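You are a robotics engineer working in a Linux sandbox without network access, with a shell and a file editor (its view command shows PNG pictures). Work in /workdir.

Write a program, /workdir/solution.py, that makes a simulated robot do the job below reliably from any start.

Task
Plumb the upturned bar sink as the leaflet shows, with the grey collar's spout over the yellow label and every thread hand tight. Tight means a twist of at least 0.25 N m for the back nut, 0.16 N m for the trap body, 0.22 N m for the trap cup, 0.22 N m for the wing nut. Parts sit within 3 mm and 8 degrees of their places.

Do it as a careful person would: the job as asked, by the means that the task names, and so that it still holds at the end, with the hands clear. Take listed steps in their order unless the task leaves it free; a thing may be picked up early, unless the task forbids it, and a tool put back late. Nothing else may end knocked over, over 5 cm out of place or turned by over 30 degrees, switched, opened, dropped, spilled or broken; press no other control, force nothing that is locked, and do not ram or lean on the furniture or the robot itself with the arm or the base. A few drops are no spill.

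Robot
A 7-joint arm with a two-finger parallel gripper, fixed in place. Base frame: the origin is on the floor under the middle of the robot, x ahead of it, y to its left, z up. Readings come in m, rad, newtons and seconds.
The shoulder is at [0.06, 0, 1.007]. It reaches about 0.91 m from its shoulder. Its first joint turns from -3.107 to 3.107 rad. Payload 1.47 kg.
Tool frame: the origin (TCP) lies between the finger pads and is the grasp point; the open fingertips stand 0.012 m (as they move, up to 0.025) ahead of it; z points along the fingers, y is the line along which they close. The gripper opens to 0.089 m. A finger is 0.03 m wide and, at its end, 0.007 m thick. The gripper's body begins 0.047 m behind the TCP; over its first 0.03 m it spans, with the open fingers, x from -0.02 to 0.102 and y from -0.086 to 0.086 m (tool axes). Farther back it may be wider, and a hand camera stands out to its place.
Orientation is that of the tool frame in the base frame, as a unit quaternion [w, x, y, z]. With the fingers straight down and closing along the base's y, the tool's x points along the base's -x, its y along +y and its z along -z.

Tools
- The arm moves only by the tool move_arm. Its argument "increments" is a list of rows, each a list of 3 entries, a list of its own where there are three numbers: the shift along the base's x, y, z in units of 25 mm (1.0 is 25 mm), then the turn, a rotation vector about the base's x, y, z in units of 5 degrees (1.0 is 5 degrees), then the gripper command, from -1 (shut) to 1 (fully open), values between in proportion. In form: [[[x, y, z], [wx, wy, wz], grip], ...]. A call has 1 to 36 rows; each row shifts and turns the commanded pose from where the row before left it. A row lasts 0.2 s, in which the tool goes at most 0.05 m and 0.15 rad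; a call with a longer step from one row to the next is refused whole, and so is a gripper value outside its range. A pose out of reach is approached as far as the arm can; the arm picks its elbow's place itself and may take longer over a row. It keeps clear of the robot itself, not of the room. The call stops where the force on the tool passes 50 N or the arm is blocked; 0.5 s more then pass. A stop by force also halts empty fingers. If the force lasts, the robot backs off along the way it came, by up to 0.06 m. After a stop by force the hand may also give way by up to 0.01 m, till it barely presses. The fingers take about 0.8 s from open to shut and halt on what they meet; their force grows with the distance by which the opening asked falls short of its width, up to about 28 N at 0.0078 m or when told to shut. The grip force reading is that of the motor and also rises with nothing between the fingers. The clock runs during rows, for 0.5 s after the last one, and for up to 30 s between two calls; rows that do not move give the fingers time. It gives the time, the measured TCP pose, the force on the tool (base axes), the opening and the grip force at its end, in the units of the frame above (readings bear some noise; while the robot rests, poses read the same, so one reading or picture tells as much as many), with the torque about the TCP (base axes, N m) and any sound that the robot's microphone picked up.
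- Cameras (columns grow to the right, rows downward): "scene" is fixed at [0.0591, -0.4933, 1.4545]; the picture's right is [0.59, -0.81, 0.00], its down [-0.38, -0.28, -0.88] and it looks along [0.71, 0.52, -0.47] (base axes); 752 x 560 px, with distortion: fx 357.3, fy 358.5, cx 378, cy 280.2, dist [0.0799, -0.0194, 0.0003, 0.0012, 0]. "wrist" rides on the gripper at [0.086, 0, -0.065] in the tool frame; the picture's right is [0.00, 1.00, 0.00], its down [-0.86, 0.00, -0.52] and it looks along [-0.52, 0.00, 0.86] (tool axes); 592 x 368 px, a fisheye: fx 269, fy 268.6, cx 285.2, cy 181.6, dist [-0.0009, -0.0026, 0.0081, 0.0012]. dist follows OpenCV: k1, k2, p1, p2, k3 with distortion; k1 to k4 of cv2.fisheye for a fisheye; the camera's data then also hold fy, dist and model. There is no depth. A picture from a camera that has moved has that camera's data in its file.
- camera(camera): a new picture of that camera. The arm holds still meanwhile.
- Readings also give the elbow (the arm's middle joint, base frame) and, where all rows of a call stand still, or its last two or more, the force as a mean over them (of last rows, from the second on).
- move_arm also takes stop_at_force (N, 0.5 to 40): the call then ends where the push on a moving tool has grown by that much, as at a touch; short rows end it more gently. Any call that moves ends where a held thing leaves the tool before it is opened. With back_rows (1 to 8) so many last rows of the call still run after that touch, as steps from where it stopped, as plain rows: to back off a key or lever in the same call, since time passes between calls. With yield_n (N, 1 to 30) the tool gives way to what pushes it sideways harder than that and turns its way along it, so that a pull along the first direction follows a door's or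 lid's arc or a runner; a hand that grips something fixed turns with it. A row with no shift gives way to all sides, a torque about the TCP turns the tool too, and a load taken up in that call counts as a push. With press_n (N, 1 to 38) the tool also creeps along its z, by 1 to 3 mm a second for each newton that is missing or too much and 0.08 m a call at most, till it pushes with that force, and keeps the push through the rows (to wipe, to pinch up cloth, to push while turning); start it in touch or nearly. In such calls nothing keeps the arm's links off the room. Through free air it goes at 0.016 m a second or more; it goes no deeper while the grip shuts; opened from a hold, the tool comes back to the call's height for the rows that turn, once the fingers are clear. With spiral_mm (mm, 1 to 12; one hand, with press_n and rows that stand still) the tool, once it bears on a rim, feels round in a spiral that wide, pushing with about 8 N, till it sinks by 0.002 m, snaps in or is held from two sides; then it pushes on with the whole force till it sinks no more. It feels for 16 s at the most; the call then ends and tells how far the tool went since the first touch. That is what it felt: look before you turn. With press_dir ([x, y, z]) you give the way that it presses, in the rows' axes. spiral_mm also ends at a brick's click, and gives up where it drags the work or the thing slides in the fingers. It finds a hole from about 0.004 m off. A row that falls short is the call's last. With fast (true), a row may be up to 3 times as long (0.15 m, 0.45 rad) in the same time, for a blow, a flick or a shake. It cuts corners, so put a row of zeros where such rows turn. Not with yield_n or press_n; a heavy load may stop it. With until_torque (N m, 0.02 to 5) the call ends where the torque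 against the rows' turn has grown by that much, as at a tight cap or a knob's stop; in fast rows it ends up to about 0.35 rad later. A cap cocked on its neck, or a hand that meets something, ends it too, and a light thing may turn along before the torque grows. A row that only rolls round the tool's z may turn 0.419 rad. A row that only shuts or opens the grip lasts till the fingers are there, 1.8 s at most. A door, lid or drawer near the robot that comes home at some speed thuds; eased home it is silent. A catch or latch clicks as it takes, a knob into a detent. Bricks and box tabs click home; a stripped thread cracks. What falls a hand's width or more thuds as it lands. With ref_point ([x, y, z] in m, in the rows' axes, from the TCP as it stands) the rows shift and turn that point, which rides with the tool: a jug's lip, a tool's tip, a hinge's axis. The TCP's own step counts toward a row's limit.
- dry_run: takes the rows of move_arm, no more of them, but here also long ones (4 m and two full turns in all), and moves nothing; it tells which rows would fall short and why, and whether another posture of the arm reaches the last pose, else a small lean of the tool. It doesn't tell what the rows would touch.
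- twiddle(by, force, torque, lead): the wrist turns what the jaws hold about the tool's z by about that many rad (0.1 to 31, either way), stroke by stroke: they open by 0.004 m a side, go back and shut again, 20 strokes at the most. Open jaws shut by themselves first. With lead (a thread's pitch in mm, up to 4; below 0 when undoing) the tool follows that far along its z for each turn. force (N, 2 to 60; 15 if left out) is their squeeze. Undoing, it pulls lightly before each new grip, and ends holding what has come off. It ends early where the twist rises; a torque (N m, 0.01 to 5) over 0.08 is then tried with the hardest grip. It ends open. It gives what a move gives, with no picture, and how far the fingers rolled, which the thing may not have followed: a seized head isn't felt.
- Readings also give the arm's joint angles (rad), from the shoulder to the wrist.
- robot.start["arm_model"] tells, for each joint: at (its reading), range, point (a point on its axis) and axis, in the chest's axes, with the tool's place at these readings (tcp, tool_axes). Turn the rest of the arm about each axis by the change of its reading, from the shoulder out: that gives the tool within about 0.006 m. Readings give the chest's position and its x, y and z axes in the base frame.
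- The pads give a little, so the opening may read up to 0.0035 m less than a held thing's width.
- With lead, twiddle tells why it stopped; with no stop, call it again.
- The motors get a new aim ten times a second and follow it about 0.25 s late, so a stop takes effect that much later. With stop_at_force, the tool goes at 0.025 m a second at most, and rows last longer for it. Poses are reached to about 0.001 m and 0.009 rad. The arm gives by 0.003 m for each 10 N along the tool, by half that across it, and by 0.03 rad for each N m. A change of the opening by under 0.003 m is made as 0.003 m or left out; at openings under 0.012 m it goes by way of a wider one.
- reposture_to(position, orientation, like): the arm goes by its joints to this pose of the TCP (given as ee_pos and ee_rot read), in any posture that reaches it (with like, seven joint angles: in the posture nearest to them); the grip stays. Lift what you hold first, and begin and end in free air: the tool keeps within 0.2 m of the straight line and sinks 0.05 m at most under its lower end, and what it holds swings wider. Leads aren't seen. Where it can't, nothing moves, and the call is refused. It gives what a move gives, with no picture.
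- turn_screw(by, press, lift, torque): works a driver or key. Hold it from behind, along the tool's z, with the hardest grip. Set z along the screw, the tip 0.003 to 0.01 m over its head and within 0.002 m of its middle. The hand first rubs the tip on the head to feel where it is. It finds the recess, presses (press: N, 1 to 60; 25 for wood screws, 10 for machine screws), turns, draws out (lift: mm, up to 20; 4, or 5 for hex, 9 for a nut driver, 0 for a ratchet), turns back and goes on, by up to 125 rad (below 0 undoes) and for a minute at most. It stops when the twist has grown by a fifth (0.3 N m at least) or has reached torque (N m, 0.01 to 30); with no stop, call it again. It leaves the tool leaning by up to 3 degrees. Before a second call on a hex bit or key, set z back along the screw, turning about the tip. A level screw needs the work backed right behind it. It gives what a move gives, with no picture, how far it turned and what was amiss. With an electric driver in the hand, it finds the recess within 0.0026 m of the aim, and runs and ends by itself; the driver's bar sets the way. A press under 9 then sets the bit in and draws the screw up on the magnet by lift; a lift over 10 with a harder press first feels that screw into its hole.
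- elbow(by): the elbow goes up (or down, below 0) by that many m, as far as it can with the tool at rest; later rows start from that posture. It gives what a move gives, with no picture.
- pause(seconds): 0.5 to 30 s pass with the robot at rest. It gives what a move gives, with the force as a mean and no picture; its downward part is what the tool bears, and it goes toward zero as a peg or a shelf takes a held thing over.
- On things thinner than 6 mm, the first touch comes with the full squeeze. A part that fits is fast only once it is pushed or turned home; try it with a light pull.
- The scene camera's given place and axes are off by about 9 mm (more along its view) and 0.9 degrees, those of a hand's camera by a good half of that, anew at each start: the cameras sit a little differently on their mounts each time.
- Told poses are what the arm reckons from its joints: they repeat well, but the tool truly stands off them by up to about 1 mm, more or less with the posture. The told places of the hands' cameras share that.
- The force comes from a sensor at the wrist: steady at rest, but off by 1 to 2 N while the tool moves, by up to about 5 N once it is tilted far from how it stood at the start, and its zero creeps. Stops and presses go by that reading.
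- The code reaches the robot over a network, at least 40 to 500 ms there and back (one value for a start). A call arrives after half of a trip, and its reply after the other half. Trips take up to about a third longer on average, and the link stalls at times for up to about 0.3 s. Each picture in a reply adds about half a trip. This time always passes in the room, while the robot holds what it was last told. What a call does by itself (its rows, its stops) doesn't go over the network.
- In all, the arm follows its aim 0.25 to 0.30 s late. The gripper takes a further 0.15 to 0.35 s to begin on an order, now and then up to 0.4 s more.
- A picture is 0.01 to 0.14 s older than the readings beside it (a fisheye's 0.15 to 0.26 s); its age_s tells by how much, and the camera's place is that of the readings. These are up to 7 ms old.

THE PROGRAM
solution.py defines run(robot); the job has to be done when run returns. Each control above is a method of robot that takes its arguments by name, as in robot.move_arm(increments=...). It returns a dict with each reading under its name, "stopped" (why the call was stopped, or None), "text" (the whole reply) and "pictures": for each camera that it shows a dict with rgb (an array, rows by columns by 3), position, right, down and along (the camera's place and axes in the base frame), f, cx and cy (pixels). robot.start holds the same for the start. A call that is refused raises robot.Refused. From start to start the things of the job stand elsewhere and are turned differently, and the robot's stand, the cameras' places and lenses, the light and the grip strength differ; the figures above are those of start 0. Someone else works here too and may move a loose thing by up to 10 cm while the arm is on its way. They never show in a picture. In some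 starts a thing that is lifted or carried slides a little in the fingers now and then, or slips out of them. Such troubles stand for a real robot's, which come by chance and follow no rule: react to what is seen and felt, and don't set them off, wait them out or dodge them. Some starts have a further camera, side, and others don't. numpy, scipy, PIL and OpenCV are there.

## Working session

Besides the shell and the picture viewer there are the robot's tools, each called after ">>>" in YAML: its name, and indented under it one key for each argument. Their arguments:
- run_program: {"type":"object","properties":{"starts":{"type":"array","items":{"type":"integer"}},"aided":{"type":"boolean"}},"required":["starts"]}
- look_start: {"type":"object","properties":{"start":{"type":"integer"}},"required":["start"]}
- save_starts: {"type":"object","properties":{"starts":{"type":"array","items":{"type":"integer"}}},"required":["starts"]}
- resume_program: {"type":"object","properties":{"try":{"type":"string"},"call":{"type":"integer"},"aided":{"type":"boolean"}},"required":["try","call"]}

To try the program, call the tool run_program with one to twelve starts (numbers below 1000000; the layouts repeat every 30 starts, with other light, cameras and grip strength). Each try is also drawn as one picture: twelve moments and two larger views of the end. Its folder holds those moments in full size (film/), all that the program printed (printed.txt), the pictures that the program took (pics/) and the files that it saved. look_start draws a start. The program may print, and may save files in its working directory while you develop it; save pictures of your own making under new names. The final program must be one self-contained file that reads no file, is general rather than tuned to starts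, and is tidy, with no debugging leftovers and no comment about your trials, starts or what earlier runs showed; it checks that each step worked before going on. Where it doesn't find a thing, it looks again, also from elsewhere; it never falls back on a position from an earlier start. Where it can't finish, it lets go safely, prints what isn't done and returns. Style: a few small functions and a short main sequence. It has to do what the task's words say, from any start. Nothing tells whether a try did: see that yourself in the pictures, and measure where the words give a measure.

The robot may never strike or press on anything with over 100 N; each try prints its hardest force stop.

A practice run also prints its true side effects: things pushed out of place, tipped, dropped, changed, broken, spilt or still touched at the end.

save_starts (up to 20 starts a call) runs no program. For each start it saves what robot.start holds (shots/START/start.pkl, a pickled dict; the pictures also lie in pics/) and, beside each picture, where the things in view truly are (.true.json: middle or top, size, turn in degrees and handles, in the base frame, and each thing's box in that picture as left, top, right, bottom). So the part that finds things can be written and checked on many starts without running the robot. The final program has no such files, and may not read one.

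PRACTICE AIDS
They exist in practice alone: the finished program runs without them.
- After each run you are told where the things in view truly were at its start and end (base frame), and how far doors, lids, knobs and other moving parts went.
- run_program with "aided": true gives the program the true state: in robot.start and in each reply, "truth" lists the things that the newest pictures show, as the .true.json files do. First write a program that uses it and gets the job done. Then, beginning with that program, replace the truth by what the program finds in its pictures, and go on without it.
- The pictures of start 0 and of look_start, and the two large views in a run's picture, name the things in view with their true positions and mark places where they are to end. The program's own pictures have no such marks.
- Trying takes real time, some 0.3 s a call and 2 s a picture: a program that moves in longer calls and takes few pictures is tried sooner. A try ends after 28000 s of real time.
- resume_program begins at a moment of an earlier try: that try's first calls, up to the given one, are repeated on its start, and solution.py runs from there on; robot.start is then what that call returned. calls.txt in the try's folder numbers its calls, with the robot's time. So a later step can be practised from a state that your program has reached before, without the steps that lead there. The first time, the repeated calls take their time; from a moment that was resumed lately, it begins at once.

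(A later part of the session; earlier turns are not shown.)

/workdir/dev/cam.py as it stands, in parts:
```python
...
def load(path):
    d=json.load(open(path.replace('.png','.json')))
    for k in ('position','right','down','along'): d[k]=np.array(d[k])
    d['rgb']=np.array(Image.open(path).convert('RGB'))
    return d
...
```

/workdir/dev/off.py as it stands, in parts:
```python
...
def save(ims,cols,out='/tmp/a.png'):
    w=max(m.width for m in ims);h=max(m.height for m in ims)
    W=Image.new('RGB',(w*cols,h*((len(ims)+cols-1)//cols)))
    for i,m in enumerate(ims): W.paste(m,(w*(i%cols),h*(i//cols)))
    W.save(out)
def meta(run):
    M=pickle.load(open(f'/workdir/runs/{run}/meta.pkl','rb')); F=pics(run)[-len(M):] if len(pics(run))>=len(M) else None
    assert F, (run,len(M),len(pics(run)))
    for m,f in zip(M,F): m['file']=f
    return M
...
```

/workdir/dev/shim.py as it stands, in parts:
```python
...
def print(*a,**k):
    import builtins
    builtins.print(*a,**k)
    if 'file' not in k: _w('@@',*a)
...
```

View /tmp/a.png

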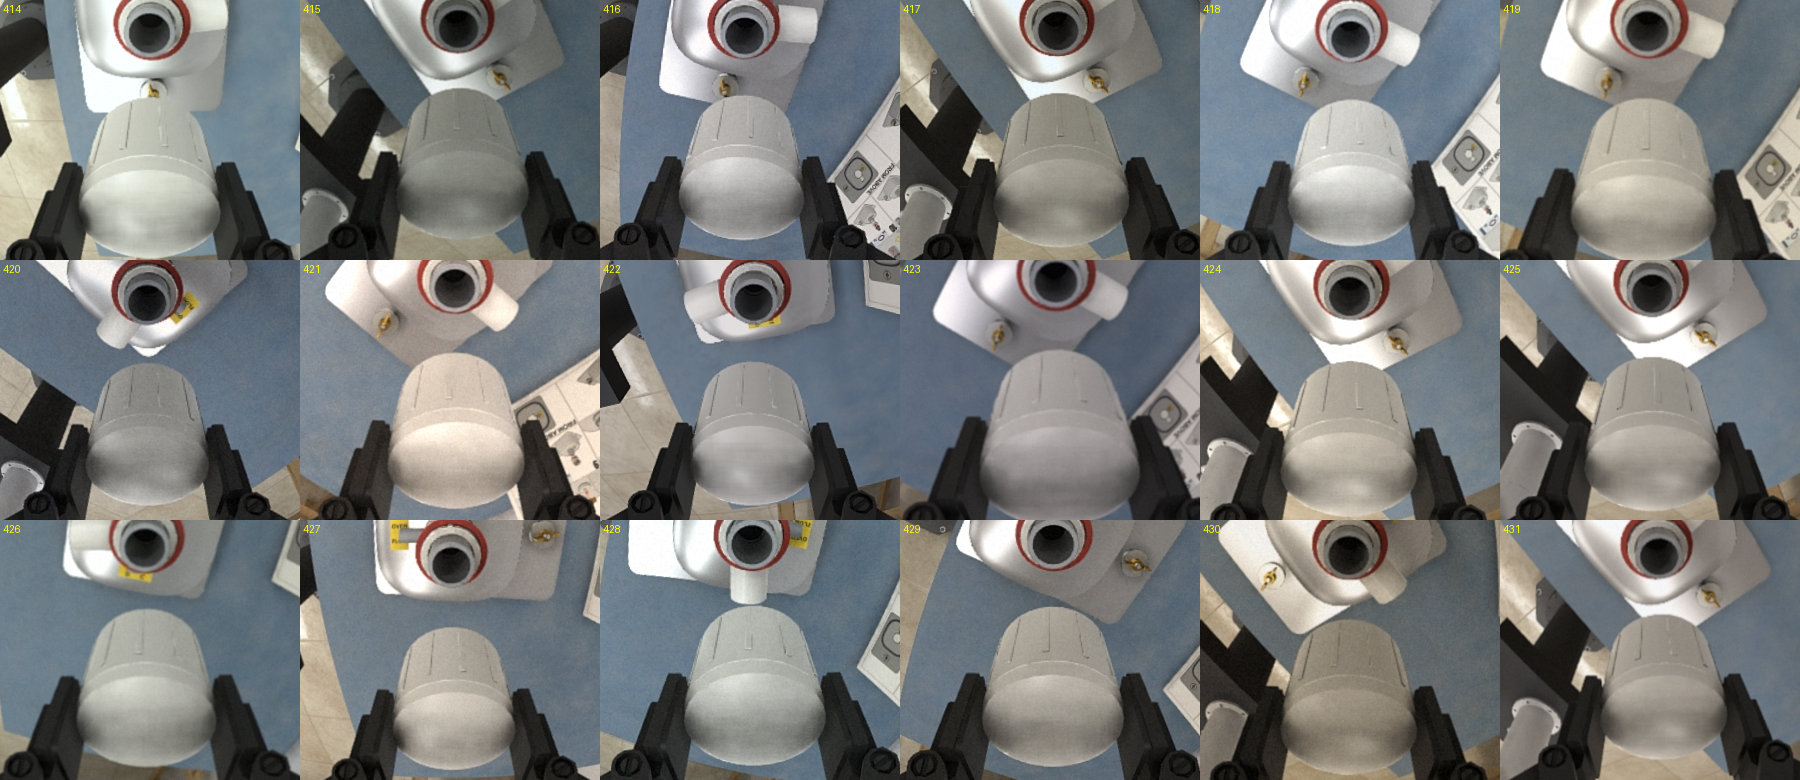

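```bash
cd /workdir; sed -n 490,525p runs/070_start425/calls.txt | cut -c1-260; cat dev/shim.py; cat dev/three.py
```

```text
490 779.7 s move_arm
491 781.5 s move_arm
492 782.4 s move_arm
493 783.6 s reposture_to
494 784.8 s reposture_to
495 786.2 s reposture_to
496 787.4 s reposture_to
497 788.9 s move_arm
498 793.1 s move_arm
499 794.7 s move_arm
500 796.2 s move_arm
501 797.2 s move_arm
502 798.4 s move_arm
503 799.5 s move_arm
504 800.7 s move_arm
505 801.8 s reposture_to
506 802.7 s move_arm
507 805.1 s reposture_to
508 810.2 s move_arm
509 811.5 s move_arm
510 815.0 s move_arm
511 818.4 s move_arm
512 818.5 s camera
513 820.5 s move_arm
514 821.6 s move_arm
515 822.6 s move_arm
516 823.6 s move_arm
517 824.7 s move_arm
518 827.1 s move_arm
519 827.9 s move_arm
520 829.8 s move_arm
521 831.1 s move_arm
522 832.4 s reposture_to
523 833.7 s reposture_to
524 835.0 s reposture_to
525 835.9 s move_arm
import time as _time, traceback as _tb
_T={'meta':[], 'last':{}, 'n':0, 'things':[]}
_log=open('log.txt','w')
def _w(*a):
    print(*a,file=_log); _log.flush()
def _truth(shape,pose):
    c=[t for t in _T['things'] if t['name'] in shape.name or shape.name in t['name']]
    if not c: return None
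    t=min(c,key=lambda t:norm(np.array(t['centre'])-pose[:3,3]) if pose is not None else -t['centre'][2])
    return t
def _origin(t):
    c=np.array(t['centre'],float); y=np.radians(t['yaw']); u=np.array([np.cos(y),np.sin(y),0]); v=np.array([-u[1],u[0],0])
    if t['name']=='bar sink': return c-0.035*u-(0,0,0.078),y
    if t['name']=='overflow collar': return c+0.014*u-(0,0,0.009),y+np.pi
    if t['name']=='trap body': return (c-0.016*u-0.008*v,y+np.pi/2) if t['tilt']>45 else (c-0.016*v-(0,0,0.037),y+np.pi)
    return c-(0,0,t['size'][2]/2),y
def _form(k): return next((f.index(k) for f in FORMS.values() if k in f),0)
def note(tag,shape,pose,**k):
    s=f"## {tag} {shape.name} "+' '.join(f'{a}={np.round(b,2).tolist()}' for a,b in k.items())
    if tag=='fitted':
        _R.camera(camera='wrist') if _T['aided'] else None
        s+=' '+' | '.join(f"{t['name']} {t['centre']} {t['yaw']} {t['tilt']}" for t in _T['things'] if t['name'] in shape.name or t['name']=='bar sink')
        s+=f" t={_T.get('time')} n={_T['n']}"
    elif tag not in('stroke','push'):
        t=_truth(shape,pose); s+=f" at {np.round(pose[:3,3],4)} yaw {np.degrees(heading(pose)):.1f}"
        if t:
            o,y=_origin(t); s+=f" ERR {np.round(1000*(pose[:3,3]-o),1)} {np.degrees(wrap(heading(pose)-y)):.1f} tilt {t['tilt']}"
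    _w(s)
class _Spy:
    def __init__(s,r): s.r=r; s.start=r.start; s.Refused=r.Refused
    def __getattr__(s,name):
        def call(**k):
            who='>'.join(f.name for f in _tb.extract_stack()[:-1] if f.name in globals() and f.name not in('run','_run','fit','put_on','fetch','finish','_pick') or f.name in('travel','settle','survey','feel','grip','roll'))
            try: r=getattr(s.r,name)(**k)
            except s.Refused as e: _w('REFUSED',who,name,e); raise
            _T['n']+=1; _T['last']=r
            if name=='camera':
                _T['things']=r.get('truth',[]); _w(_T['n'],who,'camera')
                b=_T.get('bench'); h=b and b.held
                _T['meta'].append(dict(n=_T['n'],who=who,truth=_T['things'],mount=b and b.mount.copy(),pose=b and b.arm.pose.copy(),opening=b and b.arm.opening,white=b and b.white_point,
                    held=h and (h.part.name,_form(h.part),h.inside.copy()),poses=b and {(k.name,_form(k)):v.copy() for k,v in b.poses.items()}))
                import pickle; pickle.dump(_T['meta'],open('meta.pkl','wb'))
                return r
            _T['time']=r['time']
            w,x,y,z=r['ee_rot']; R=Rotation.from_quat([x,y,z,w]).as_matrix()
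            extra=[l for l in r['text'].split('\n') if l.split(':')[0] not in ('time','ee_pos','ee_rot','wrist_force','torque','opening','grip_force','joint angles','elbow','chest position','chest axes','mean force','stopped','joints allow a turn about the tool\'s z of') and l!=r['stopped']]
            _w(_T['n'],f"{r['time']}",who,name[:3],*[a for a in k if a in('press_n','spiral_mm')],r['ee_pos'],f"y{np.arctan2(R[1,0],R[0,0]):.2f} t{np.degrees(np.arccos(np.clip(-R[2,2],-1,1))):.0f} j{r['joint angles'][6]:.2f} F{r['wrist_force']} T{r['torque'][2]} o{r['opening']} g{r['grip_force']}",('STOP '+r['stopped'][:110]) if r['stopped'] else '',*extra)
            return r
        return call
_run=run
_init=Bench.__init__
def _i(s,arm): _init(s,arm); _T['bench']=s
Bench.__init__=_i
_pick=pick_up
def pick_up(bench,step):
    _pick(bench,step)
    if _T['aided']: _R.camera(camera='wrist'); note('took',bench.held.part,bench.arm.pose@bench.held.inside)
def print(*a,**k):
    import builtins
    builtins.print(*a,**k)
    if 'file' not in k: _w('@@',*a)
def run(robot):
    global _R
    _R=_Spy(robot); _T['aided']='truth' in robot.start
    _run(_R)
STEPS[:] = STEPS[3:6]
_aim=aim_spout
def aim_spout(bench,felt):
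    _aim(bench,felt)
    if felt:
        for y in (3.3,3.0,3.16):
            STEPS[1].yaw=y; _aim(bench,felt)
```

```bash
cd /workdir; ls runs | wc -l; ls runs/067_start390; grep -n "upper black\|collar" runs/067_start390/log.txt | cut -c1-260 | tail -30
```

```text
291
calls.txt
film
film.png
log.txt
meta.pkl
pics
printed.txt
solution.py
48:## survey upper black gasket score=0.6 form=0 at [0.462 0.439 0.756] yaw 0.0 ERR [0.  0.  0.5] 86.0 tilt 0
50:## survey overflow collar score=0.52 form=0 at [0.675 0.328 0.74 ] yaw 17.2 ERR [0.2 1.8 0. ] -2.8 tilt 0
438:## locate overflow collar score=0.51 share=0.69 slant=0.0 form=0 all=[[0.51, 0.69]] at [0.6744 0.3264 0.74  ] yaw 19.2 ERR [-0.4  0.2  0. ] -0.8 tilt 0
448:## took overflow collar  at [0.6745 0.3262 0.74  ] yaw 19.2 ERR [-0.3 -0.  -0. ] -0.8 tilt 0
459:## hold overflow collar  at [0.6692 0.1233 0.9413] yaw -93.1 ERR [-0.5  0.4  0.3] -0.1 tilt 0
460:## plan overflow collar share=0.58 shift=[-0.44, -0.01, 0.0] at [0.6692 0.1238 0.9413] yaw -93.1 ERR [-0.5  0.8  0.3] -0.1 tilt 0
481:## spout overflow collar share=0.48 off=-0.21 at [0.6655 0.0737 0.845 ] yaw -93.6 ERR [-0.5 -0.3 -0. ] 0.4 tilt 0
493:## spout overflow collar share=0.47 off=0.07 at [0.6652 0.0737 0.845 ] yaw -93.3 ERR [-0.8 -0.3 -0. ] 0.7 tilt 0
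495:## fitted overflow collar  bar sink [0.668, 0.108, 0.818] 86.0 0 | overflow collar [0.665, 0.06, 0.854] 86.0 0 t=642.3 n=408
502:## locate upper black gasket score=0.44 share=0.73 slant=0.0 form=0 all=[[0.44, 0.73]] at [0.4619 0.4388 0.756 ] yaw 0.0 ERR [-0.1 -0.2  0.5] 86.0 tilt 0
514:## took upper black gasket  at [0.4502 0.4377 0.756 ] yaw 95.7 ERR [ 0.2  0.7 -0.5] -175.3 tilt 0
527:## hold upper black gasket  at [0.6412 0.1177 0.9401] yaw -61.5 ERR [ 0.2 -0.3 -0.4] -175.5 tilt 0
528:## plan upper black gasket share=0.58 shift=[-1.27, 0.23, -0.0] at [0.6404 0.1187 0.9401] yaw -61.5 ERR [-0.6  0.7 -0.4] -175.5 tilt 0
536:## hook upper black gasket tips=2.02 past=2.09 at [0.6636 0.0732 0.8963] yaw -61.4 ERR [-1.4 -0.8 56.8] -179.4 tilt 0
561:## push upper black gasket over=-0.3
564:## fitted upper black gasket  bar sink [0.668, 0.108, 0.818] 86.0 0 | black gasket [0.666, 0.074, 0.865] 113.0 0 | black gasket [0.666, 0.074, 0.842] 118.0 0 t=720.1 n=463
```

```bash
cd /workdir; cat > dev/t41.py <<'E'
import glob,pickle,numpy as np
out=[]
for f in sorted(glob.glob('runs/*/meta.pkl')):
    try: M=pickle.load(open(f,'rb'))
    except Exception as e: continue
    seq=[]
    for m in M:
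        T={}
        for t in m['truth']: T.setdefault(t['name'],[]).append(t)
        if 'overflow collar' in T and 'bar sink' in T:
            c=T['overflow collar'][0]; s=T['bar sink'][0]
            if abs(c['centre'][2]-0.854)<0.003:
                g=any(abs(t['centre'][2]-0.865)<0.003 for t in T.get('black gasket',[]))
                n=any(abs(t['centre'][2]-0.874)<0.002 for t in T.get('back nut',[]))
                seq.append((m['n'],int((c['yaw']-s['yaw']+180)%360-180),'n' if n else 'g' if g else 'c'))
    if seq and any(s[2]!='c' for s in seq):
        d={}
        first_g=min(s[0] for s in seq if s[2]!='c')
        c=[s[1] for s in seq if s[0]<first_g]
        g=[s[1] for s in seq if s[2]=='g']; n=[s[1] for s in seq if s[2]=='n']
        out.append((f.split('/')[1],c[-1] if c else None,g[0] if g else None,n[-1] if n else None))
print(len(out))
print(' '.join(f"{a[:3]}/{a[9:]}:{b},{c},{d}" for a,b,c,d in out))
E
python3 dev/t41.py
```

```text
118
032/102:1,1,0 032/108:1,1,0 032/91:1,1,0 032/94:9,9,8 034/120:0,0,-2 034/121:1,None,-1 034/124:-1,-1,-1 034/132:1,1,-2 034/138:0,0,-1 037/151:0,0,0 039/186:0,0,-1 039/187:0,0,-1 039/189:-1,-1,-2 039/191:0,0,0 040/192:0,0,-1 040/193:0,0,-1 040/218:1,1,0 042/228:1,1,0 042/229:-1,0,-2 042/230:1,1,0 042/232:0,0,-1 042/233:-1,-1,-1 043/240:0,0,0 043/241:1,1,1 043/242:0,0,-1 043/243:0,0,-1 043/244:0,0,0 043/245:3,3,2 045/247:0,0,0 045/248:0,0,-1 045/249:1,1,0 045/250:0,0,-2 045/251:1,1,2 046/253:0,0,-1 046/254:0,0,-1 046/255:1,3,3 046/256:1,1,-1 046/257:1,1,-1 046/260:1,1,-1 047/262:1,1,None 047/263:1,1,0 047/265:0,1,-1 048/267:1,1,0 048/269:-3,-3,-3 048/270:-1,-1,-1 048/271:0,0,-1 048/272:0,0,-1 051/307:2,2,1 051/308:1,1,-1 051/309:0,0,-1 051/310:1,1,-1 051/311:0,0,-1 051/312:0,-1,-2 051/313:0,0,-1 051/314:0,1,-3 051/315:1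,0,-2 051/317:0,0,0 051/318:1,1,0 052/316:-1,-1,-1 052/317:0,0,0 052/319:0,0,-1 052/320:0,0,-1 052/322:0,0,0 052/323:0,0,0 052/324:1,1,0 052/325:0,0,-1 052/326:0,0,0 052/327:0,-1,-3 052/328:0,0,0 059/330:0,0,-2 059/331:-6,-6,-8 059/332:0,0,-1 059/337:1,1,-1 059/338:0,1,0 059/339:0,0,0 059/340:-1,-1,-1 059/343:0,-1,-1 059/347:0,0,-1 059/349:0,0,0 059/351:1,0,-1 059/352:0,0,-1 060/331:1,1,0 060/347:2,2,0 060/351:1,1,1 060/360:1,1,-2 060/362:1,1,0 060/363:2,2,1 060/364:1,1,0 060/365:1,1,1 060/366:1,1,0 060/367:2,2,0 060/368:1,1,0 060/369:2,2,1 064/323:2,2,1 064/371:1,1,0 064/372:1,1,0 064/379:2,2,0 064/382:2,2,1 064/385:1,1,-1 064/386:1,1,1 064/388:1,1,0 067/390:0,0,0 067/391:2,2,0 067/392:1,1,1 067/393:1,1,0 067/394:1,1,0 067/395:2,2,1 067/396:1,1,0 067/397:0,0,0 067/398:1,1,0 067/399:1,0,0 067/400:2,2,1 067/401:2,2,2 071/404:2,2,None 071/409:1,1,None 071/420:1,1,None 071/425:1,1,None 071/428:1,1,None
```

```bash
cd /workdir; cp /tmp/src_068/* src/; python3 dev/final.py; cmp solution.py /tmp/final_068.py && echo same; grep -n "note(\|open(\|truth" solution.py | head
```

```text
unused in refine {'mount'}
long holds 29
1668 lines
same
```

>>> run_program:
  starts: [1432,2433,3434,4435,5436,6437,7438,8439,9440,10441,11442,12443]

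```text
start 1432: the program ran to its end; ended at 1552 s after 874 calls; force stops 0; side effects: none; picture: runs/072_start1432/film.png
truly, at the start (base frame, m): bar sink middle [0.615, 0.149, 0.818], turned 166.0 degrees; black gasket middle [0.523, 0.425, 0.758], turned -52.0 degrees; overflow collar middle [0.738, 0.363, 0.749], turned 84.0 degrees; black gasket middle [0.57, 0.365, 0.758], turned -52.0 degrees; dip tube middle [0.505, -0.224, 0.777], turned -34.0 degrees; red seal middle [0.583, 0.471, 0.758], turned -52.0 degrees; blue washer middle [0.63, 0.411, 0.758], turned -52.0 degrees; clamp disc middle [0.691, -0.238, 0.744], turned 16.0 degrees; back nut middle [0.769, 0.479, 0.746], turned 179.0 degrees; trap body middle [0.665, -0.114, 0.765], turned -29.0 degrees; trap cup middle [0.513, -0.079, 0.768], turned 55.0 degrees; wing nut middle [0.555, -0.17, 0.75], turned 16.0 degrees
truly, at the end (base frame, m): bar sink middle [0.614, 0.148, 0.818], turned 166.0 degrees; black gasket middle [0.649, 0.14, 0.865], turned 121.0 degrees; overflow collar middle [0.663, 0.137, 0.854], turned 167.0 degrees; black gasket middle [0.649, 0.141, 0.842], turned -63.0 degrees; red seal middle [0.65, 0.14, 0.942], turned 79.0 degrees; clamp disc middle [0.507, 0.175, 0.752], turned -157.0 degrees; back nut middle [0.648, 0.14, 0.874], turned 23.0 degrees; trap body middle [0.645, 0.125, 0.919], turned 166.0 degrees; trap cup middle [0.648, 0.14, 0.973], turned 100.0 degrees; wing nut middle [0.508, 0.175, 0.767], turned -1.0 degrees
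All parts are fitted.

start 2433: the program ran to its end; ended at 1516 s after 855 calls; force stops 0; side effects: none; picture: runs/072_start2433/film.png
truly, at the start (base frame, m): bar sink middle [0.527, 0.145, 0.818], turned -90.0 degrees; black gasket middle [0.437, 0.473, 0.758], turned -116.0 degrees; overflow collar middle [0.708, 0.349, 0.749], turned -48.0 degrees; black gasket middle [0.404, 0.405, 0.758], turned -116.0 degrees; dip tube middle [0.56, -0.072, 0.777], turned -10.0 degrees; red seal middle [0.505, 0.44, 0.758], turned -116.0 degrees; blue washer middle [0.473, 0.372, 0.758], turned -116.0 degrees; clamp disc middle [0.724, -0.095, 0.744], turned 132.0 degrees; back nut middle [0.35, 0.249, 0.746], turned 161.0 degrees; trap body middle [0.733, 0.086, 0.765], turned 14.0 degrees; trap cup middle [0.457, -0.198, 0.768], turned 111.0 degrees; wing nut middle [0.355, 0.078, 0.75], turned -19.0 degrees
truly, at the end (base frame, m): bar sink middle [0.526, 0.144, 0.818], turned -90.0 degrees; black gasket middle [0.527, 0.18, 0.865], turned 89.0 degrees; overflow collar middle [0.526, 0.194, 0.854], turned -90.0 degrees; black gasket middle [0.527, 0.18, 0.842], turned 137.0 degrees; dip tube middle [0.526, 0.179, 0.944], turned 78.0 degrees; red seal middle [0.527, 0.18, 0.942], turned 101.0 degrees; clamp disc middle [0.526, 0.035, 0.752], turned 45.0 degrees; back nut middle [0.526, 0.179, 0.874], turned 109.0 degrees; trap body middle [0.542, 0.179, 0.919], turned -91.0 degrees; trap cup middle [0.526, 0.179, 0.973], turned -145.0 degrees; wing nut middle [0.526, 0.034, 0.767], turned -73.0 degrees
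trap body: the fingers did not close on it
All parts are fitted.

start 3434: the program ran to its end; ended at 2063 s after 1069 calls; force stops 0; side effects: none; picture: runs/072_start3434/film.png
truly, at the start (base frame, m): bar sink middle [0.46, 0.237, 0.818], turned -86.0 degrees; black gasket middle [0.388, 0.559, 0.758], turned -88.0 degrees; overflow collar middle [0.709, 0.522, 0.749], turned -28.0 degrees; black gasket middle [0.391, 0.483, 0.758], turned -88.0 degrees; dip tube middle [0.541, -0.162, 0.777], turned -19.0 degrees; red seal middle [0.464, 0.563, 0.758], turned -88.0 degrees; blue washer middle [0.467, 0.487, 0.758], turned -88.0 degrees; clamp disc middle [0.465, -0.041, 0.744], turned 72.0 degrees; back nut middle [0.582, 0.498, 0.746], turned -122.0 degrees; trap body middle [0.631, -0.062, 0.765], turned 104.0 degrees; trap cup middle [0.343, -0.014, 0.768], turned 170.0 degrees; wing nut middle [0.646, 0.188, 0.75], turned 145.0 degrees
truly, at the end (base frame, m): bar sink middle [0.461, 0.238, 0.818], turned -86.0 degrees; black gasket middle [0.459, 0.273, 0.865], turned 115.0 degrees; overflow collar middle [0.457, 0.287, 0.854], turned -85.0 degrees; black gasket middle [0.459, 0.273, 0.842], turned 116.0 degrees; dip tube middle [0.459, 0.273, 0.944], turned 85.0 degrees; red seal middle [0.458, 0.273, 0.942], turned 108.0 degrees; blue washer middle [0.468, 0.129, 0.746], turned 97.0 degrees; clamp disc middle [0.469, 0.129, 0.752], turned 131.0 degrees; back nut middle [0.458, 0.273, 0.874], turned -92.0 degrees; trap body middle [0.474, 0.274, 0.919], turned -86.0 degrees; trap cup middle [0.458, 0.273, 0.973], turned -125.0 degrees; wing nut middle [0.469, 0.128, 0.767], turned -68.0 degrees
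clamp disc: a move was stopped (the held thing left the tool; the commanded pose is now the measured one)
clamp disc: it cannot be made out
wing nut: it is not where it was seen
overflow collar: the lift was stopped (stopped in row 3: the held thing left the tool; the commanded pose is now the measured one)
trap cup: a move was stopped (the held thing left the tool; the commanded pose is now the measured one)
All parts are fitted.

start 4435: the program ran to its end; ended at 1564 s after 878 calls; force stops 0; side effects: none; picture: runs/072_start4435/film.png
truly, at the start (base frame, m): bar sink middle [0.577, 0.195, 0.818], turned -90.0 degrees; black gasket middle [0.519, 0.479, 0.758], turned -70.0 degrees; overflow collar middle [0.775, 0.223, 0.749], turned 85.0 degrees; black gasket middle [0.544, 0.408, 0.758], turned -70.0 degrees; dip tube middle [0.75, 0.092, 0.777], turned 147.0 degrees; red seal middle [0.59, 0.505, 0.758], turned -70.0 degrees; blue washer middle [0.616, 0.434, 0.758], turned -70.0 degrees; clamp disc middle [0.525, -0.127, 0.744], turned -19.0 degrees; back nut middle [0.754, 0.366, 0.746], turned -127.0 degrees; trap body middle [0.715, -0.087, 0.765], turned 81.0 degrees; trap cup middle [0.5, -0.007, 0.768], turned 94.0 degrees; wing nut middle [0.588, -0.037, 0.75], turned 134.0 degrees; seal rest middle [0.567, 0.457, 0.748], turned -70.0 degrees
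truly, at the end (base frame, m): bar sink middle [0.576, 0.194, 0.818], turned -90.0 degrees; black gasket middle [0.577, 0.229, 0.842], turned 100.0 degrees; overflow collar middle [0.576, 0.243, 0.854], turned -90.0 degrees; black gasket middle [0.577, 0.23, 0.865], turned 101.0 degrees; dip tube middle [0.577, 0.229, 0.944], turned -103.0 degrees; red seal middle [0.578, 0.229, 0.942], turned 92.0 degrees; clamp disc middle [0.577, 0.085, 0.752], turned -93.0 degrees; back nut middle [0.577, 0.229, 0.874], turned -127.0 degrees; trap body middle [0.592, 0.229, 0.919], turned -90.0 degrees; trap cup middle [0.577, 0.229, 0.973], turned 142.0 degrees; wing nut middle [0.576, 0.084, 0.767], turned -70.0 degrees; seal rest middle [0.567, 0.456, 0.748], turned -70.0 degrees
All parts are fitted.

start 5436: the program ran to its end; ended at 1317 s after 812 calls; force stops 0; side effects: none; picture: runs/072_start5436/film.png
truly, at the start (base frame, m): bar sink middle [0.616, 0.073, 0.818], turned 94.0 degrees; black gasket middle [0.542, 0.385, 0.758], turned -100.0 degrees; overflow collar middle [0.743, 0.331, 0.749], turned -142.0 degrees; black gasket middle [0.529, 0.311, 0.758], turned -100.0 degrees; dip tube middle [0.689, -0.233, 0.777], turned -48.0 degrees; red seal middle [0.616, 0.372, 0.758], turned -100.0 degrees; blue washer middle [0.603, 0.298, 0.758], turned -100.0 degrees; clamp disc middle [0.587, -0.261, 0.744], turned -141.0 degrees; back nut middle [0.418, 0.268, 0.746], turned 56.0 degrees; trap body middle [0.492, -0.207, 0.765], turned -82.0 degrees; trap cup middle [0.669, -0.151, 0.768], turned -130.0 degrees; wing nut middle [0.44, 0.054, 0.75], turned 112.0 degrees
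truly, at the end (base frame, m): bar sink middle [0.616, 0.072, 0.818], turned 94.0 degrees; overflow collar middle [0.62, 0.023, 0.854], turned 94.0 degrees; black gasket middle [0.62, 0.037, 0.865], turned 112.0 degrees; clamp disc middle [0.609, 0.181, 0.752], turned -21.0 degrees; back nut middle [0.619, 0.037, 0.874], turned -51.0 degrees; trap body middle [0.603, 0.036, 0.919], turned 94.0 degrees; trap cup middle [0.619, 0.037, 0.973], turned -25.0 degrees; wing nut middle [0.608, 0.181, 0.767], turned -67.0 degrees
All parts are fitted.

start 6437: the program ran to its end; ended at 1487 s after 762 calls; force stops 0; side effects: none; picture: runs/072_start6437/film.png
truly, at the start (base frame, m): bar sink middle [0.52, 0.091, 0.818], turned -180.0 degrees; black gasket middle [0.338, 0.356, 0.758], turned -87.0 degrees; overflow collar middle [0.407, 0.509, 0.749], turned -159.0 degrees; black gasket middle [0.342, 0.28, 0.758], turned -87.0 degrees; dip tube middle [0.544, -0.208, 0.777], turned 106.0 degrees; red seal middle [0.414, 0.36, 0.758], turned -87.0 degrees; blue washer middle [0.418, 0.284, 0.758], turned -87.0 degrees; clamp disc middle [0.354, -0.148, 0.744], turned 142.0 degrees; back nut middle [0.618, 0.477, 0.746], turned -169.0 degrees; trap body middle [0.699, -0.186, 0.765], turned -106.0 degrees; trap cup middle [0.499, -0.1, 0.768], turned -21.0 degrees; wing nut middle [0.421, -0.149, 0.75], turned 157.0 degrees; seal rest middle [0.378, 0.32, 0.748], turned -87.0 degrees
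truly, at the end (base frame, m): bar sink middle [0.514, 0.094, 0.818], turned 179.0 degrees; black gasket middle [0.55, 0.094, 0.842], turned 113.0 degrees; overflow collar middle [0.562, 0.094, 0.854], turned -180.0 degrees; black gasket middle [0.548, 0.094, 0.865], turned 149.0 degrees; red seal middle [0.55, 0.094, 0.942], turned 108.0 degrees; clamp disc middle [0.404, 0.095, 0.752], turned -13.0 degrees; back nut middle [0.549, 0.094, 0.874], turned 29.0 degrees; trap body middle [0.549, 0.078, 0.919], turned 179.0 degrees; trap cup middle [0.549, 0.094, 0.973], turned 58.0 degrees; wing nut middle [0.404, 0.095, 0.767], turned -162.0 degrees; waste leaflet middle [0.858, 0.174, 0.873], turned -108.0 degrees
All parts are fitted.

start 7438: the program ran to its end; ended at 1450 s after 863 calls; force stops 0; side effects: none; picture: runs/072_start7438/film.png
truly, at the start (base frame, m): bar sink middle [0.587, 0.123, 0.818], turned -91.0 degrees; black gasket middle [0.53, 0.493, 0.758], turned -107.0 degrees; overflow collar middle [0.781, 0.04, 0.749], turned -112.0 degrees; black gasket middle [0.508, 0.421, 0.758], turned -107.0 degrees; dip tube middle [0.41, 0.033, 0.777], turned 149.0 degrees; red seal middle [0.603, 0.472, 0.758], turned -107.0 degrees; blue washer middle [0.581, 0.399, 0.758], turned -107.0 degrees; clamp disc middle [0.618, -0.22, 0.744], turned 143.0 degrees; back nut middle [0.798, 0.266, 0.746], turned 141.0 degrees; trap body middle [0.465, -0.166, 0.765], turned 119.0 degrees; trap cup middle [0.772, -0.073, 0.768], turned 47.0 degrees; wing nut middle [0.488, -0.065, 0.75], turned 2.0 degrees
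truly, at the end (base frame, m): bar sink middle [0.587, 0.123, 0.818], turned -92.0 degrees; black gasket middle [0.588, 0.158, 0.865], turned 86.0 degrees; overflow collar middle [0.589, 0.172, 0.854], turned -91.0 degrees; black gasket middle [0.588, 0.158, 0.842], turned 127.0 degrees; dip tube middle [0.587, 0.159, 0.944], turned -175.0 degrees; red seal middle [0.589, 0.158, 0.942], turned 86.0 degrees; blue washer middle [0.583, 0.014, 0.746], turned 85.0 degrees; clamp disc middle [0.583, 0.013, 0.752], turned 76.0 degrees; back nut middle [0.588, 0.158, 0.874], turned -64.0 degrees; trap body middle [0.603, 0.158, 0.919], turned -92.0 degrees; trap cup middle [0.588, 0.158, 0.973], turned 99.0 degrees; wing nut middle [0.583, 0.013, 0.767], turned -73.0 degrees
All parts are fitted.

start 8439: the program ran to its end; ended at 1531 s after 796 calls; force stops 0; side effects: none; picture: runs/072_start8439/film.png
truly, at the start (base frame, m): bar sink middle [0.489, 0.124, 0.818], turned 1.0 degrees; black gasket middle [0.427, 0.387, 0.758], turned -90.0 degrees; overflow collar middle [0.69, 0.356, 0.749], turned 37.0 degrees; black gasket middle [0.427, 0.311, 0.758], turned -90.0 degrees; dip tube middle [0.654, -0.179, 0.777], turned -134.0 degrees; red seal middle [0.503, 0.387, 0.758], turned -90.0 degrees; blue washer middle [0.503, 0.311, 0.758], turned -90.0 degrees; clamp disc middle [0.499, -0.304, 0.744], turned -172.0 degrees; back nut middle [0.389, 0.504, 0.746], turned -68.0 degrees; trap body middle [0.467, -0.108, 0.765], turned -56.0 degrees; trap cup middle [0.608, -0.064, 0.768], turned -152.0 degrees; wing nut middle [0.385, -0.252, 0.75], turned -75.0 degrees
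truly, at the end (base frame, m): bar sink middle [0.49, 0.123, 0.818], turned 1.0 degrees; black gasket middle [0.456, 0.123, 0.865], turned 91.0 degrees; overflow collar middle [0.442, 0.122, 0.854], turned 2.0 degrees; black gasket middle [0.456, 0.122, 0.842], turned 93.0 degrees; red seal middle [0.456, 0.124, 0.942], turned 86.0 degrees; clamp disc middle [0.6, 0.125, 0.752], turned -135.0 degrees; back nut middle [0.455, 0.123, 0.874], turned -179.0 degrees; trap body middle [0.455, 0.138, 0.919], turned 1.0 degrees; trap cup middle [0.455, 0.123, 0.973], turned -40.0 degrees; wing nut middle [0.6, 0.125, 0.767], turned 15.0 degrees; seal rest middle [0.465, 0.349, 0.748], turned -90.0 degrees
All parts are fitted.

start 9440: the program ran to its end; ended at 1544 s after 913 calls; force stops 0; side effects: none; picture: runs/072_start9440/film.png
truly, at the start (base frame, m): bar sink middle [0.511, 0.205, 0.818], turned -97.0 degrees; black gasket middle [0.464, 0.503, 0.758], turned -89.0 degrees; overflow collar middle [0.724, 0.416, 0.749], turned -27.0 degrees; black gasket middle [0.465, 0.427, 0.758], turned -89.0 degrees; dip tube middle [0.657, -0.031, 0.777], turned -168.0 degrees; red seal middle [0.54, 0.504, 0.758], turned -89.0 degrees; blue washer middle [0.541, 0.428, 0.758], turned -89.0 degrees; clamp disc middle [0.494, -0.187, 0.744], turned 118.0 degrees; back nut middle [0.639, 0.642, 0.746], turned 67.0 degrees; trap body middle [0.509, -0.041, 0.765], turned -11.0 degrees; trap cup middle [0.723, 0.174, 0.768], turned 79.0 degrees; wing nut middle [0.7, -0.088, 0.75], turned 8.0 degrees; seal rest middle [0.503, 0.465, 0.748], turned -89.0 degrees
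truly, at the end (base frame, m): bar sink middle [0.51, 0.205, 0.818], turned -97.0 degrees; black gasket middle [0.515, 0.24, 0.865], turned 101.0 degrees; overflow collar middle [0.516, 0.253, 0.854], turned -97.0 degrees; black gasket middle [0.515, 0.24, 0.842], turned 115.0 degrees; red seal middle [0.514, 0.24, 0.942], turned 108.0 degrees; clamp disc middle [0.496, 0.096, 0.752], turned 43.0 degrees; back nut middle [0.514, 0.24, 0.874], turned -179.0 degrees; trap body middle [0.53, 0.238, 0.919], turned -97.0 degrees; trap cup middle [0.514, 0.24, 0.973], turned -175.0 degrees; wing nut middle [0.497, 0.096, 0.767], turned -85.0 degrees; seal rest middle [0.503, 0.465, 0.748], turned -89.0 degrees
trap cup: the fingers met something on the way down
All parts are fitted.

start 10441: the program ran to its end; ended at 1586 s after 845 calls; force stops 0; side effects: none; picture: runs/072_start10441/film.png
truly, at the start (base frame, m): bar sink middle [0.474, 0.238, 0.818], turned -89.0 degrees; black gasket middle [0.402, 0.537, 0.758], turned -91.0 degrees; overflow collar middle [0.52, 0.653, 0.749], turned -38.0 degrees; black gasket middle [0.4, 0.461, 0.758], turned -91.0 degrees; dip tube middle [0.329, 0.042, 0.777], turned -28.0 degrees; red seal middle [0.478, 0.535, 0.758], turned -91.0 degrees; blue washer middle [0.476, 0.459, 0.758], turned -91.0 degrees; clamp disc middle [0.608, -0.094, 0.744], turned -147.0 degrees; back nut middle [0.41, 0.627, 0.746], turned -99.0 degrees; trap body middle [0.653, 0.155, 0.765], turned -93.0 degrees; trap cup middle [0.782, 0.008, 0.768], turned 150.0 degrees; wing nut middle [0.479, -0.048, 0.75], turned 82.0 degrees; seal rest middle [0.439, 0.498, 0.748], turned -91.0 degrees
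truly, at the end (base frame, m): bar sink middle [0.474, 0.237, 0.818], turned -89.0 degrees; black gasket middle [0.473, 0.272, 0.865], turned 99.0 degrees; overflow collar middle [0.474, 0.286, 0.854], turned -91.0 degrees; black gasket middle [0.474, 0.273, 0.842], turned 103.0 degrees; red seal middle [0.475, 0.273, 0.942], turned 92.0 degrees; clamp disc middle [0.475, 0.128, 0.752], turned 135.0 degrees; back nut middle [0.473, 0.272, 0.874], turned -90.0 degrees; trap body middle [0.489, 0.273, 0.919], turned -89.0 degrees; trap cup middle [0.473, 0.272, 0.973], turned -160.0 degrees; wing nut middle [0.475, 0.128, 0.767], turned 109.0 degrees; seal rest middle [0.439, 0.498, 0.748], turned -91.0 degrees
All parts are fitted.

start 11442: the program ran to its end; ended at 1506 s after 840 calls; force stops 0; side effects: none; picture: runs/072_start11442/film.png
truly, at the start (base frame, m): bar sink middle [0.477, 0.195, 0.818], turned -90.0 degrees; black gasket middle [0.476, 0.499, 0.758], turned -86.0 degrees; overflow collar middle [0.662, 0.351, 0.749], turned -65.0 degrees; black gasket middle [0.482, 0.423, 0.758], turned -86.0 degrees; dip tube middle [0.62, 0.003, 0.777], turned 39.0 degrees; red seal middle [0.552, 0.505, 0.758], turned -86.0 degrees; blue washer middle [0.558, 0.429, 0.758], turned -86.0 degrees; clamp disc middle [0.65, 0.128, 0.744], turned -113.0 degrees; back nut middle [0.686, 0.226, 0.746], turned 24.0 degrees; trap body middle [0.521, -0.037, 0.765], turned -71.0 degrees; trap cup middle [0.465, -0.142, 0.768], turned 85.0 degrees; wing nut middle [0.536, -0.119, 0.75], turned 147.0 degrees; seal rest middle [0.517, 0.464, 0.748], turned -86.0 degrees
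truly, at the end (base frame, m): bar sink middle [0.477, 0.195, 0.818], turned -90.0 degrees; black gasket middle [0.477, 0.23, 0.865], turned 97.0 degrees; overflow collar middle [0.477, 0.244, 0.854], turned -90.0 degrees; black gasket middle [0.477, 0.229, 0.842], turned 97.0 degrees; dip tube middle [0.477, 0.23, 0.944], turned 163.0 degrees; red seal middle [0.478, 0.23, 0.942], turned 90.0 degrees; blue washer middle [0.477, 0.085, 0.746], turned 88.0 degrees; clamp disc middle [0.477, 0.085, 0.752], turned 144.0 degrees; back nut middle [0.477, 0.23, 0.874], turned 136.0 degrees; trap body middle [0.493, 0.23, 0.919], turned -90.0 degrees; trap cup middle [0.477, 0.23, 0.973], turned -170.0 degrees; wing nut middle [0.477, 0.085, 0.767], turned 106.0 degrees; seal rest middle [0.517, 0.464, 0.748], turned -86.0 degrees
back nut: the fingers did not close on it
All parts are fitted.

start 12443: the program ran to its end; ended at 1334 s after 759 calls; force stops 0; side effects: none; picture: runs/072_start12443/film.png
truly, at the start (base frame, m): bar sink middle [0.516, 0.094, 0.818], turned -91.0 degrees; black gasket middle [0.436, 0.383, 0.758], turned -93.0 degrees; overflow collar middle [0.726, 0.197, 0.749], turned 95.0 degrees; black gasket middle [0.432, 0.307, 0.758], turned -93.0 degrees; dip tube middle [0.641, -0.275, 0.777], turned -109.0 degrees; red seal middle [0.512, 0.379, 0.758], turned -93.0 degrees; blue washer middle [0.508, 0.303, 0.758], turned -93.0 degrees; clamp disc middle [0.551, -0.306, 0.744], turned 62.0 degrees; back nut middle [0.609, 0.366, 0.746], turned 122.0 degrees; trap body middle [0.671, -0.127, 0.765], turned 157.0 degrees; trap cup middle [0.433, -0.17, 0.768], turned 82.0 degrees; wing nut middle [0.518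, -0.164, 0.75], turned -79.0 degrees; seal rest middle [0.472, 0.343, 0.748], turned -93.0 degrees
truly, at the end (base frame, m): bar sink middle [0.516, 0.095, 0.818], turned -91.0 degrees; black gasket middle [0.518, 0.13, 0.865], turned 127.0 degrees; overflow collar middle [0.517, 0.144, 0.854], turned -90.0 degrees; black gasket middle [0.517, 0.131, 0.842], turned 128.0 degrees; dip tube middle [0.517, 0.131, 0.944], turned 28.0 degrees; red seal middle [0.517, 0.13, 0.942], turned 88.0 degrees; clamp disc middle [0.514, -0.015, 0.752], turned 3.0 degrees; back nut middle [0.517, 0.13, 0.874], turned 28.0 degrees; trap body middle [0.533, 0.13, 0.919], turned -91.0 degrees; trap cup middle [0.517, 0.13, 0.973], turned 179.0 degrees; wing nut middle [0.514, -0.015, 0.767], turned -72.0 degrees; seal rest middle [0.472, 0.343, 0.748], turned -93.0 degrees
All parts are fitted.
```

```bash
cd /workdir; cat > dev/last.py <<'E'
import sys,glob
from PIL import Image, ImageDraw
ds=sorted(glob.glob(f'runs/{sys.argv[1]}_start*'),key=lambda d:int(d.split('start')[1]))
W=Image.new('RGB',(6*300,((len(ds)+5)//6)*220))
for i,d in enumerate(ds):
    p=sorted(glob.glob(d+'/pics/*_wrist.png'),key=lambda f:int(f.split('/')[-1].split('_')[0]))
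    m=Image.open(p[-2]).convert('RGB').crop((135,0,435,220)); ImageDraw.Draw(m).text((3,3),d.split('start')[1],fill=(255,255,0)); W.paste(m,(300*(i%6),220*(i//6)))
W.save('/tmp/a.png')
E
python3 dev/last.py 072
```

```text
(no output)
```

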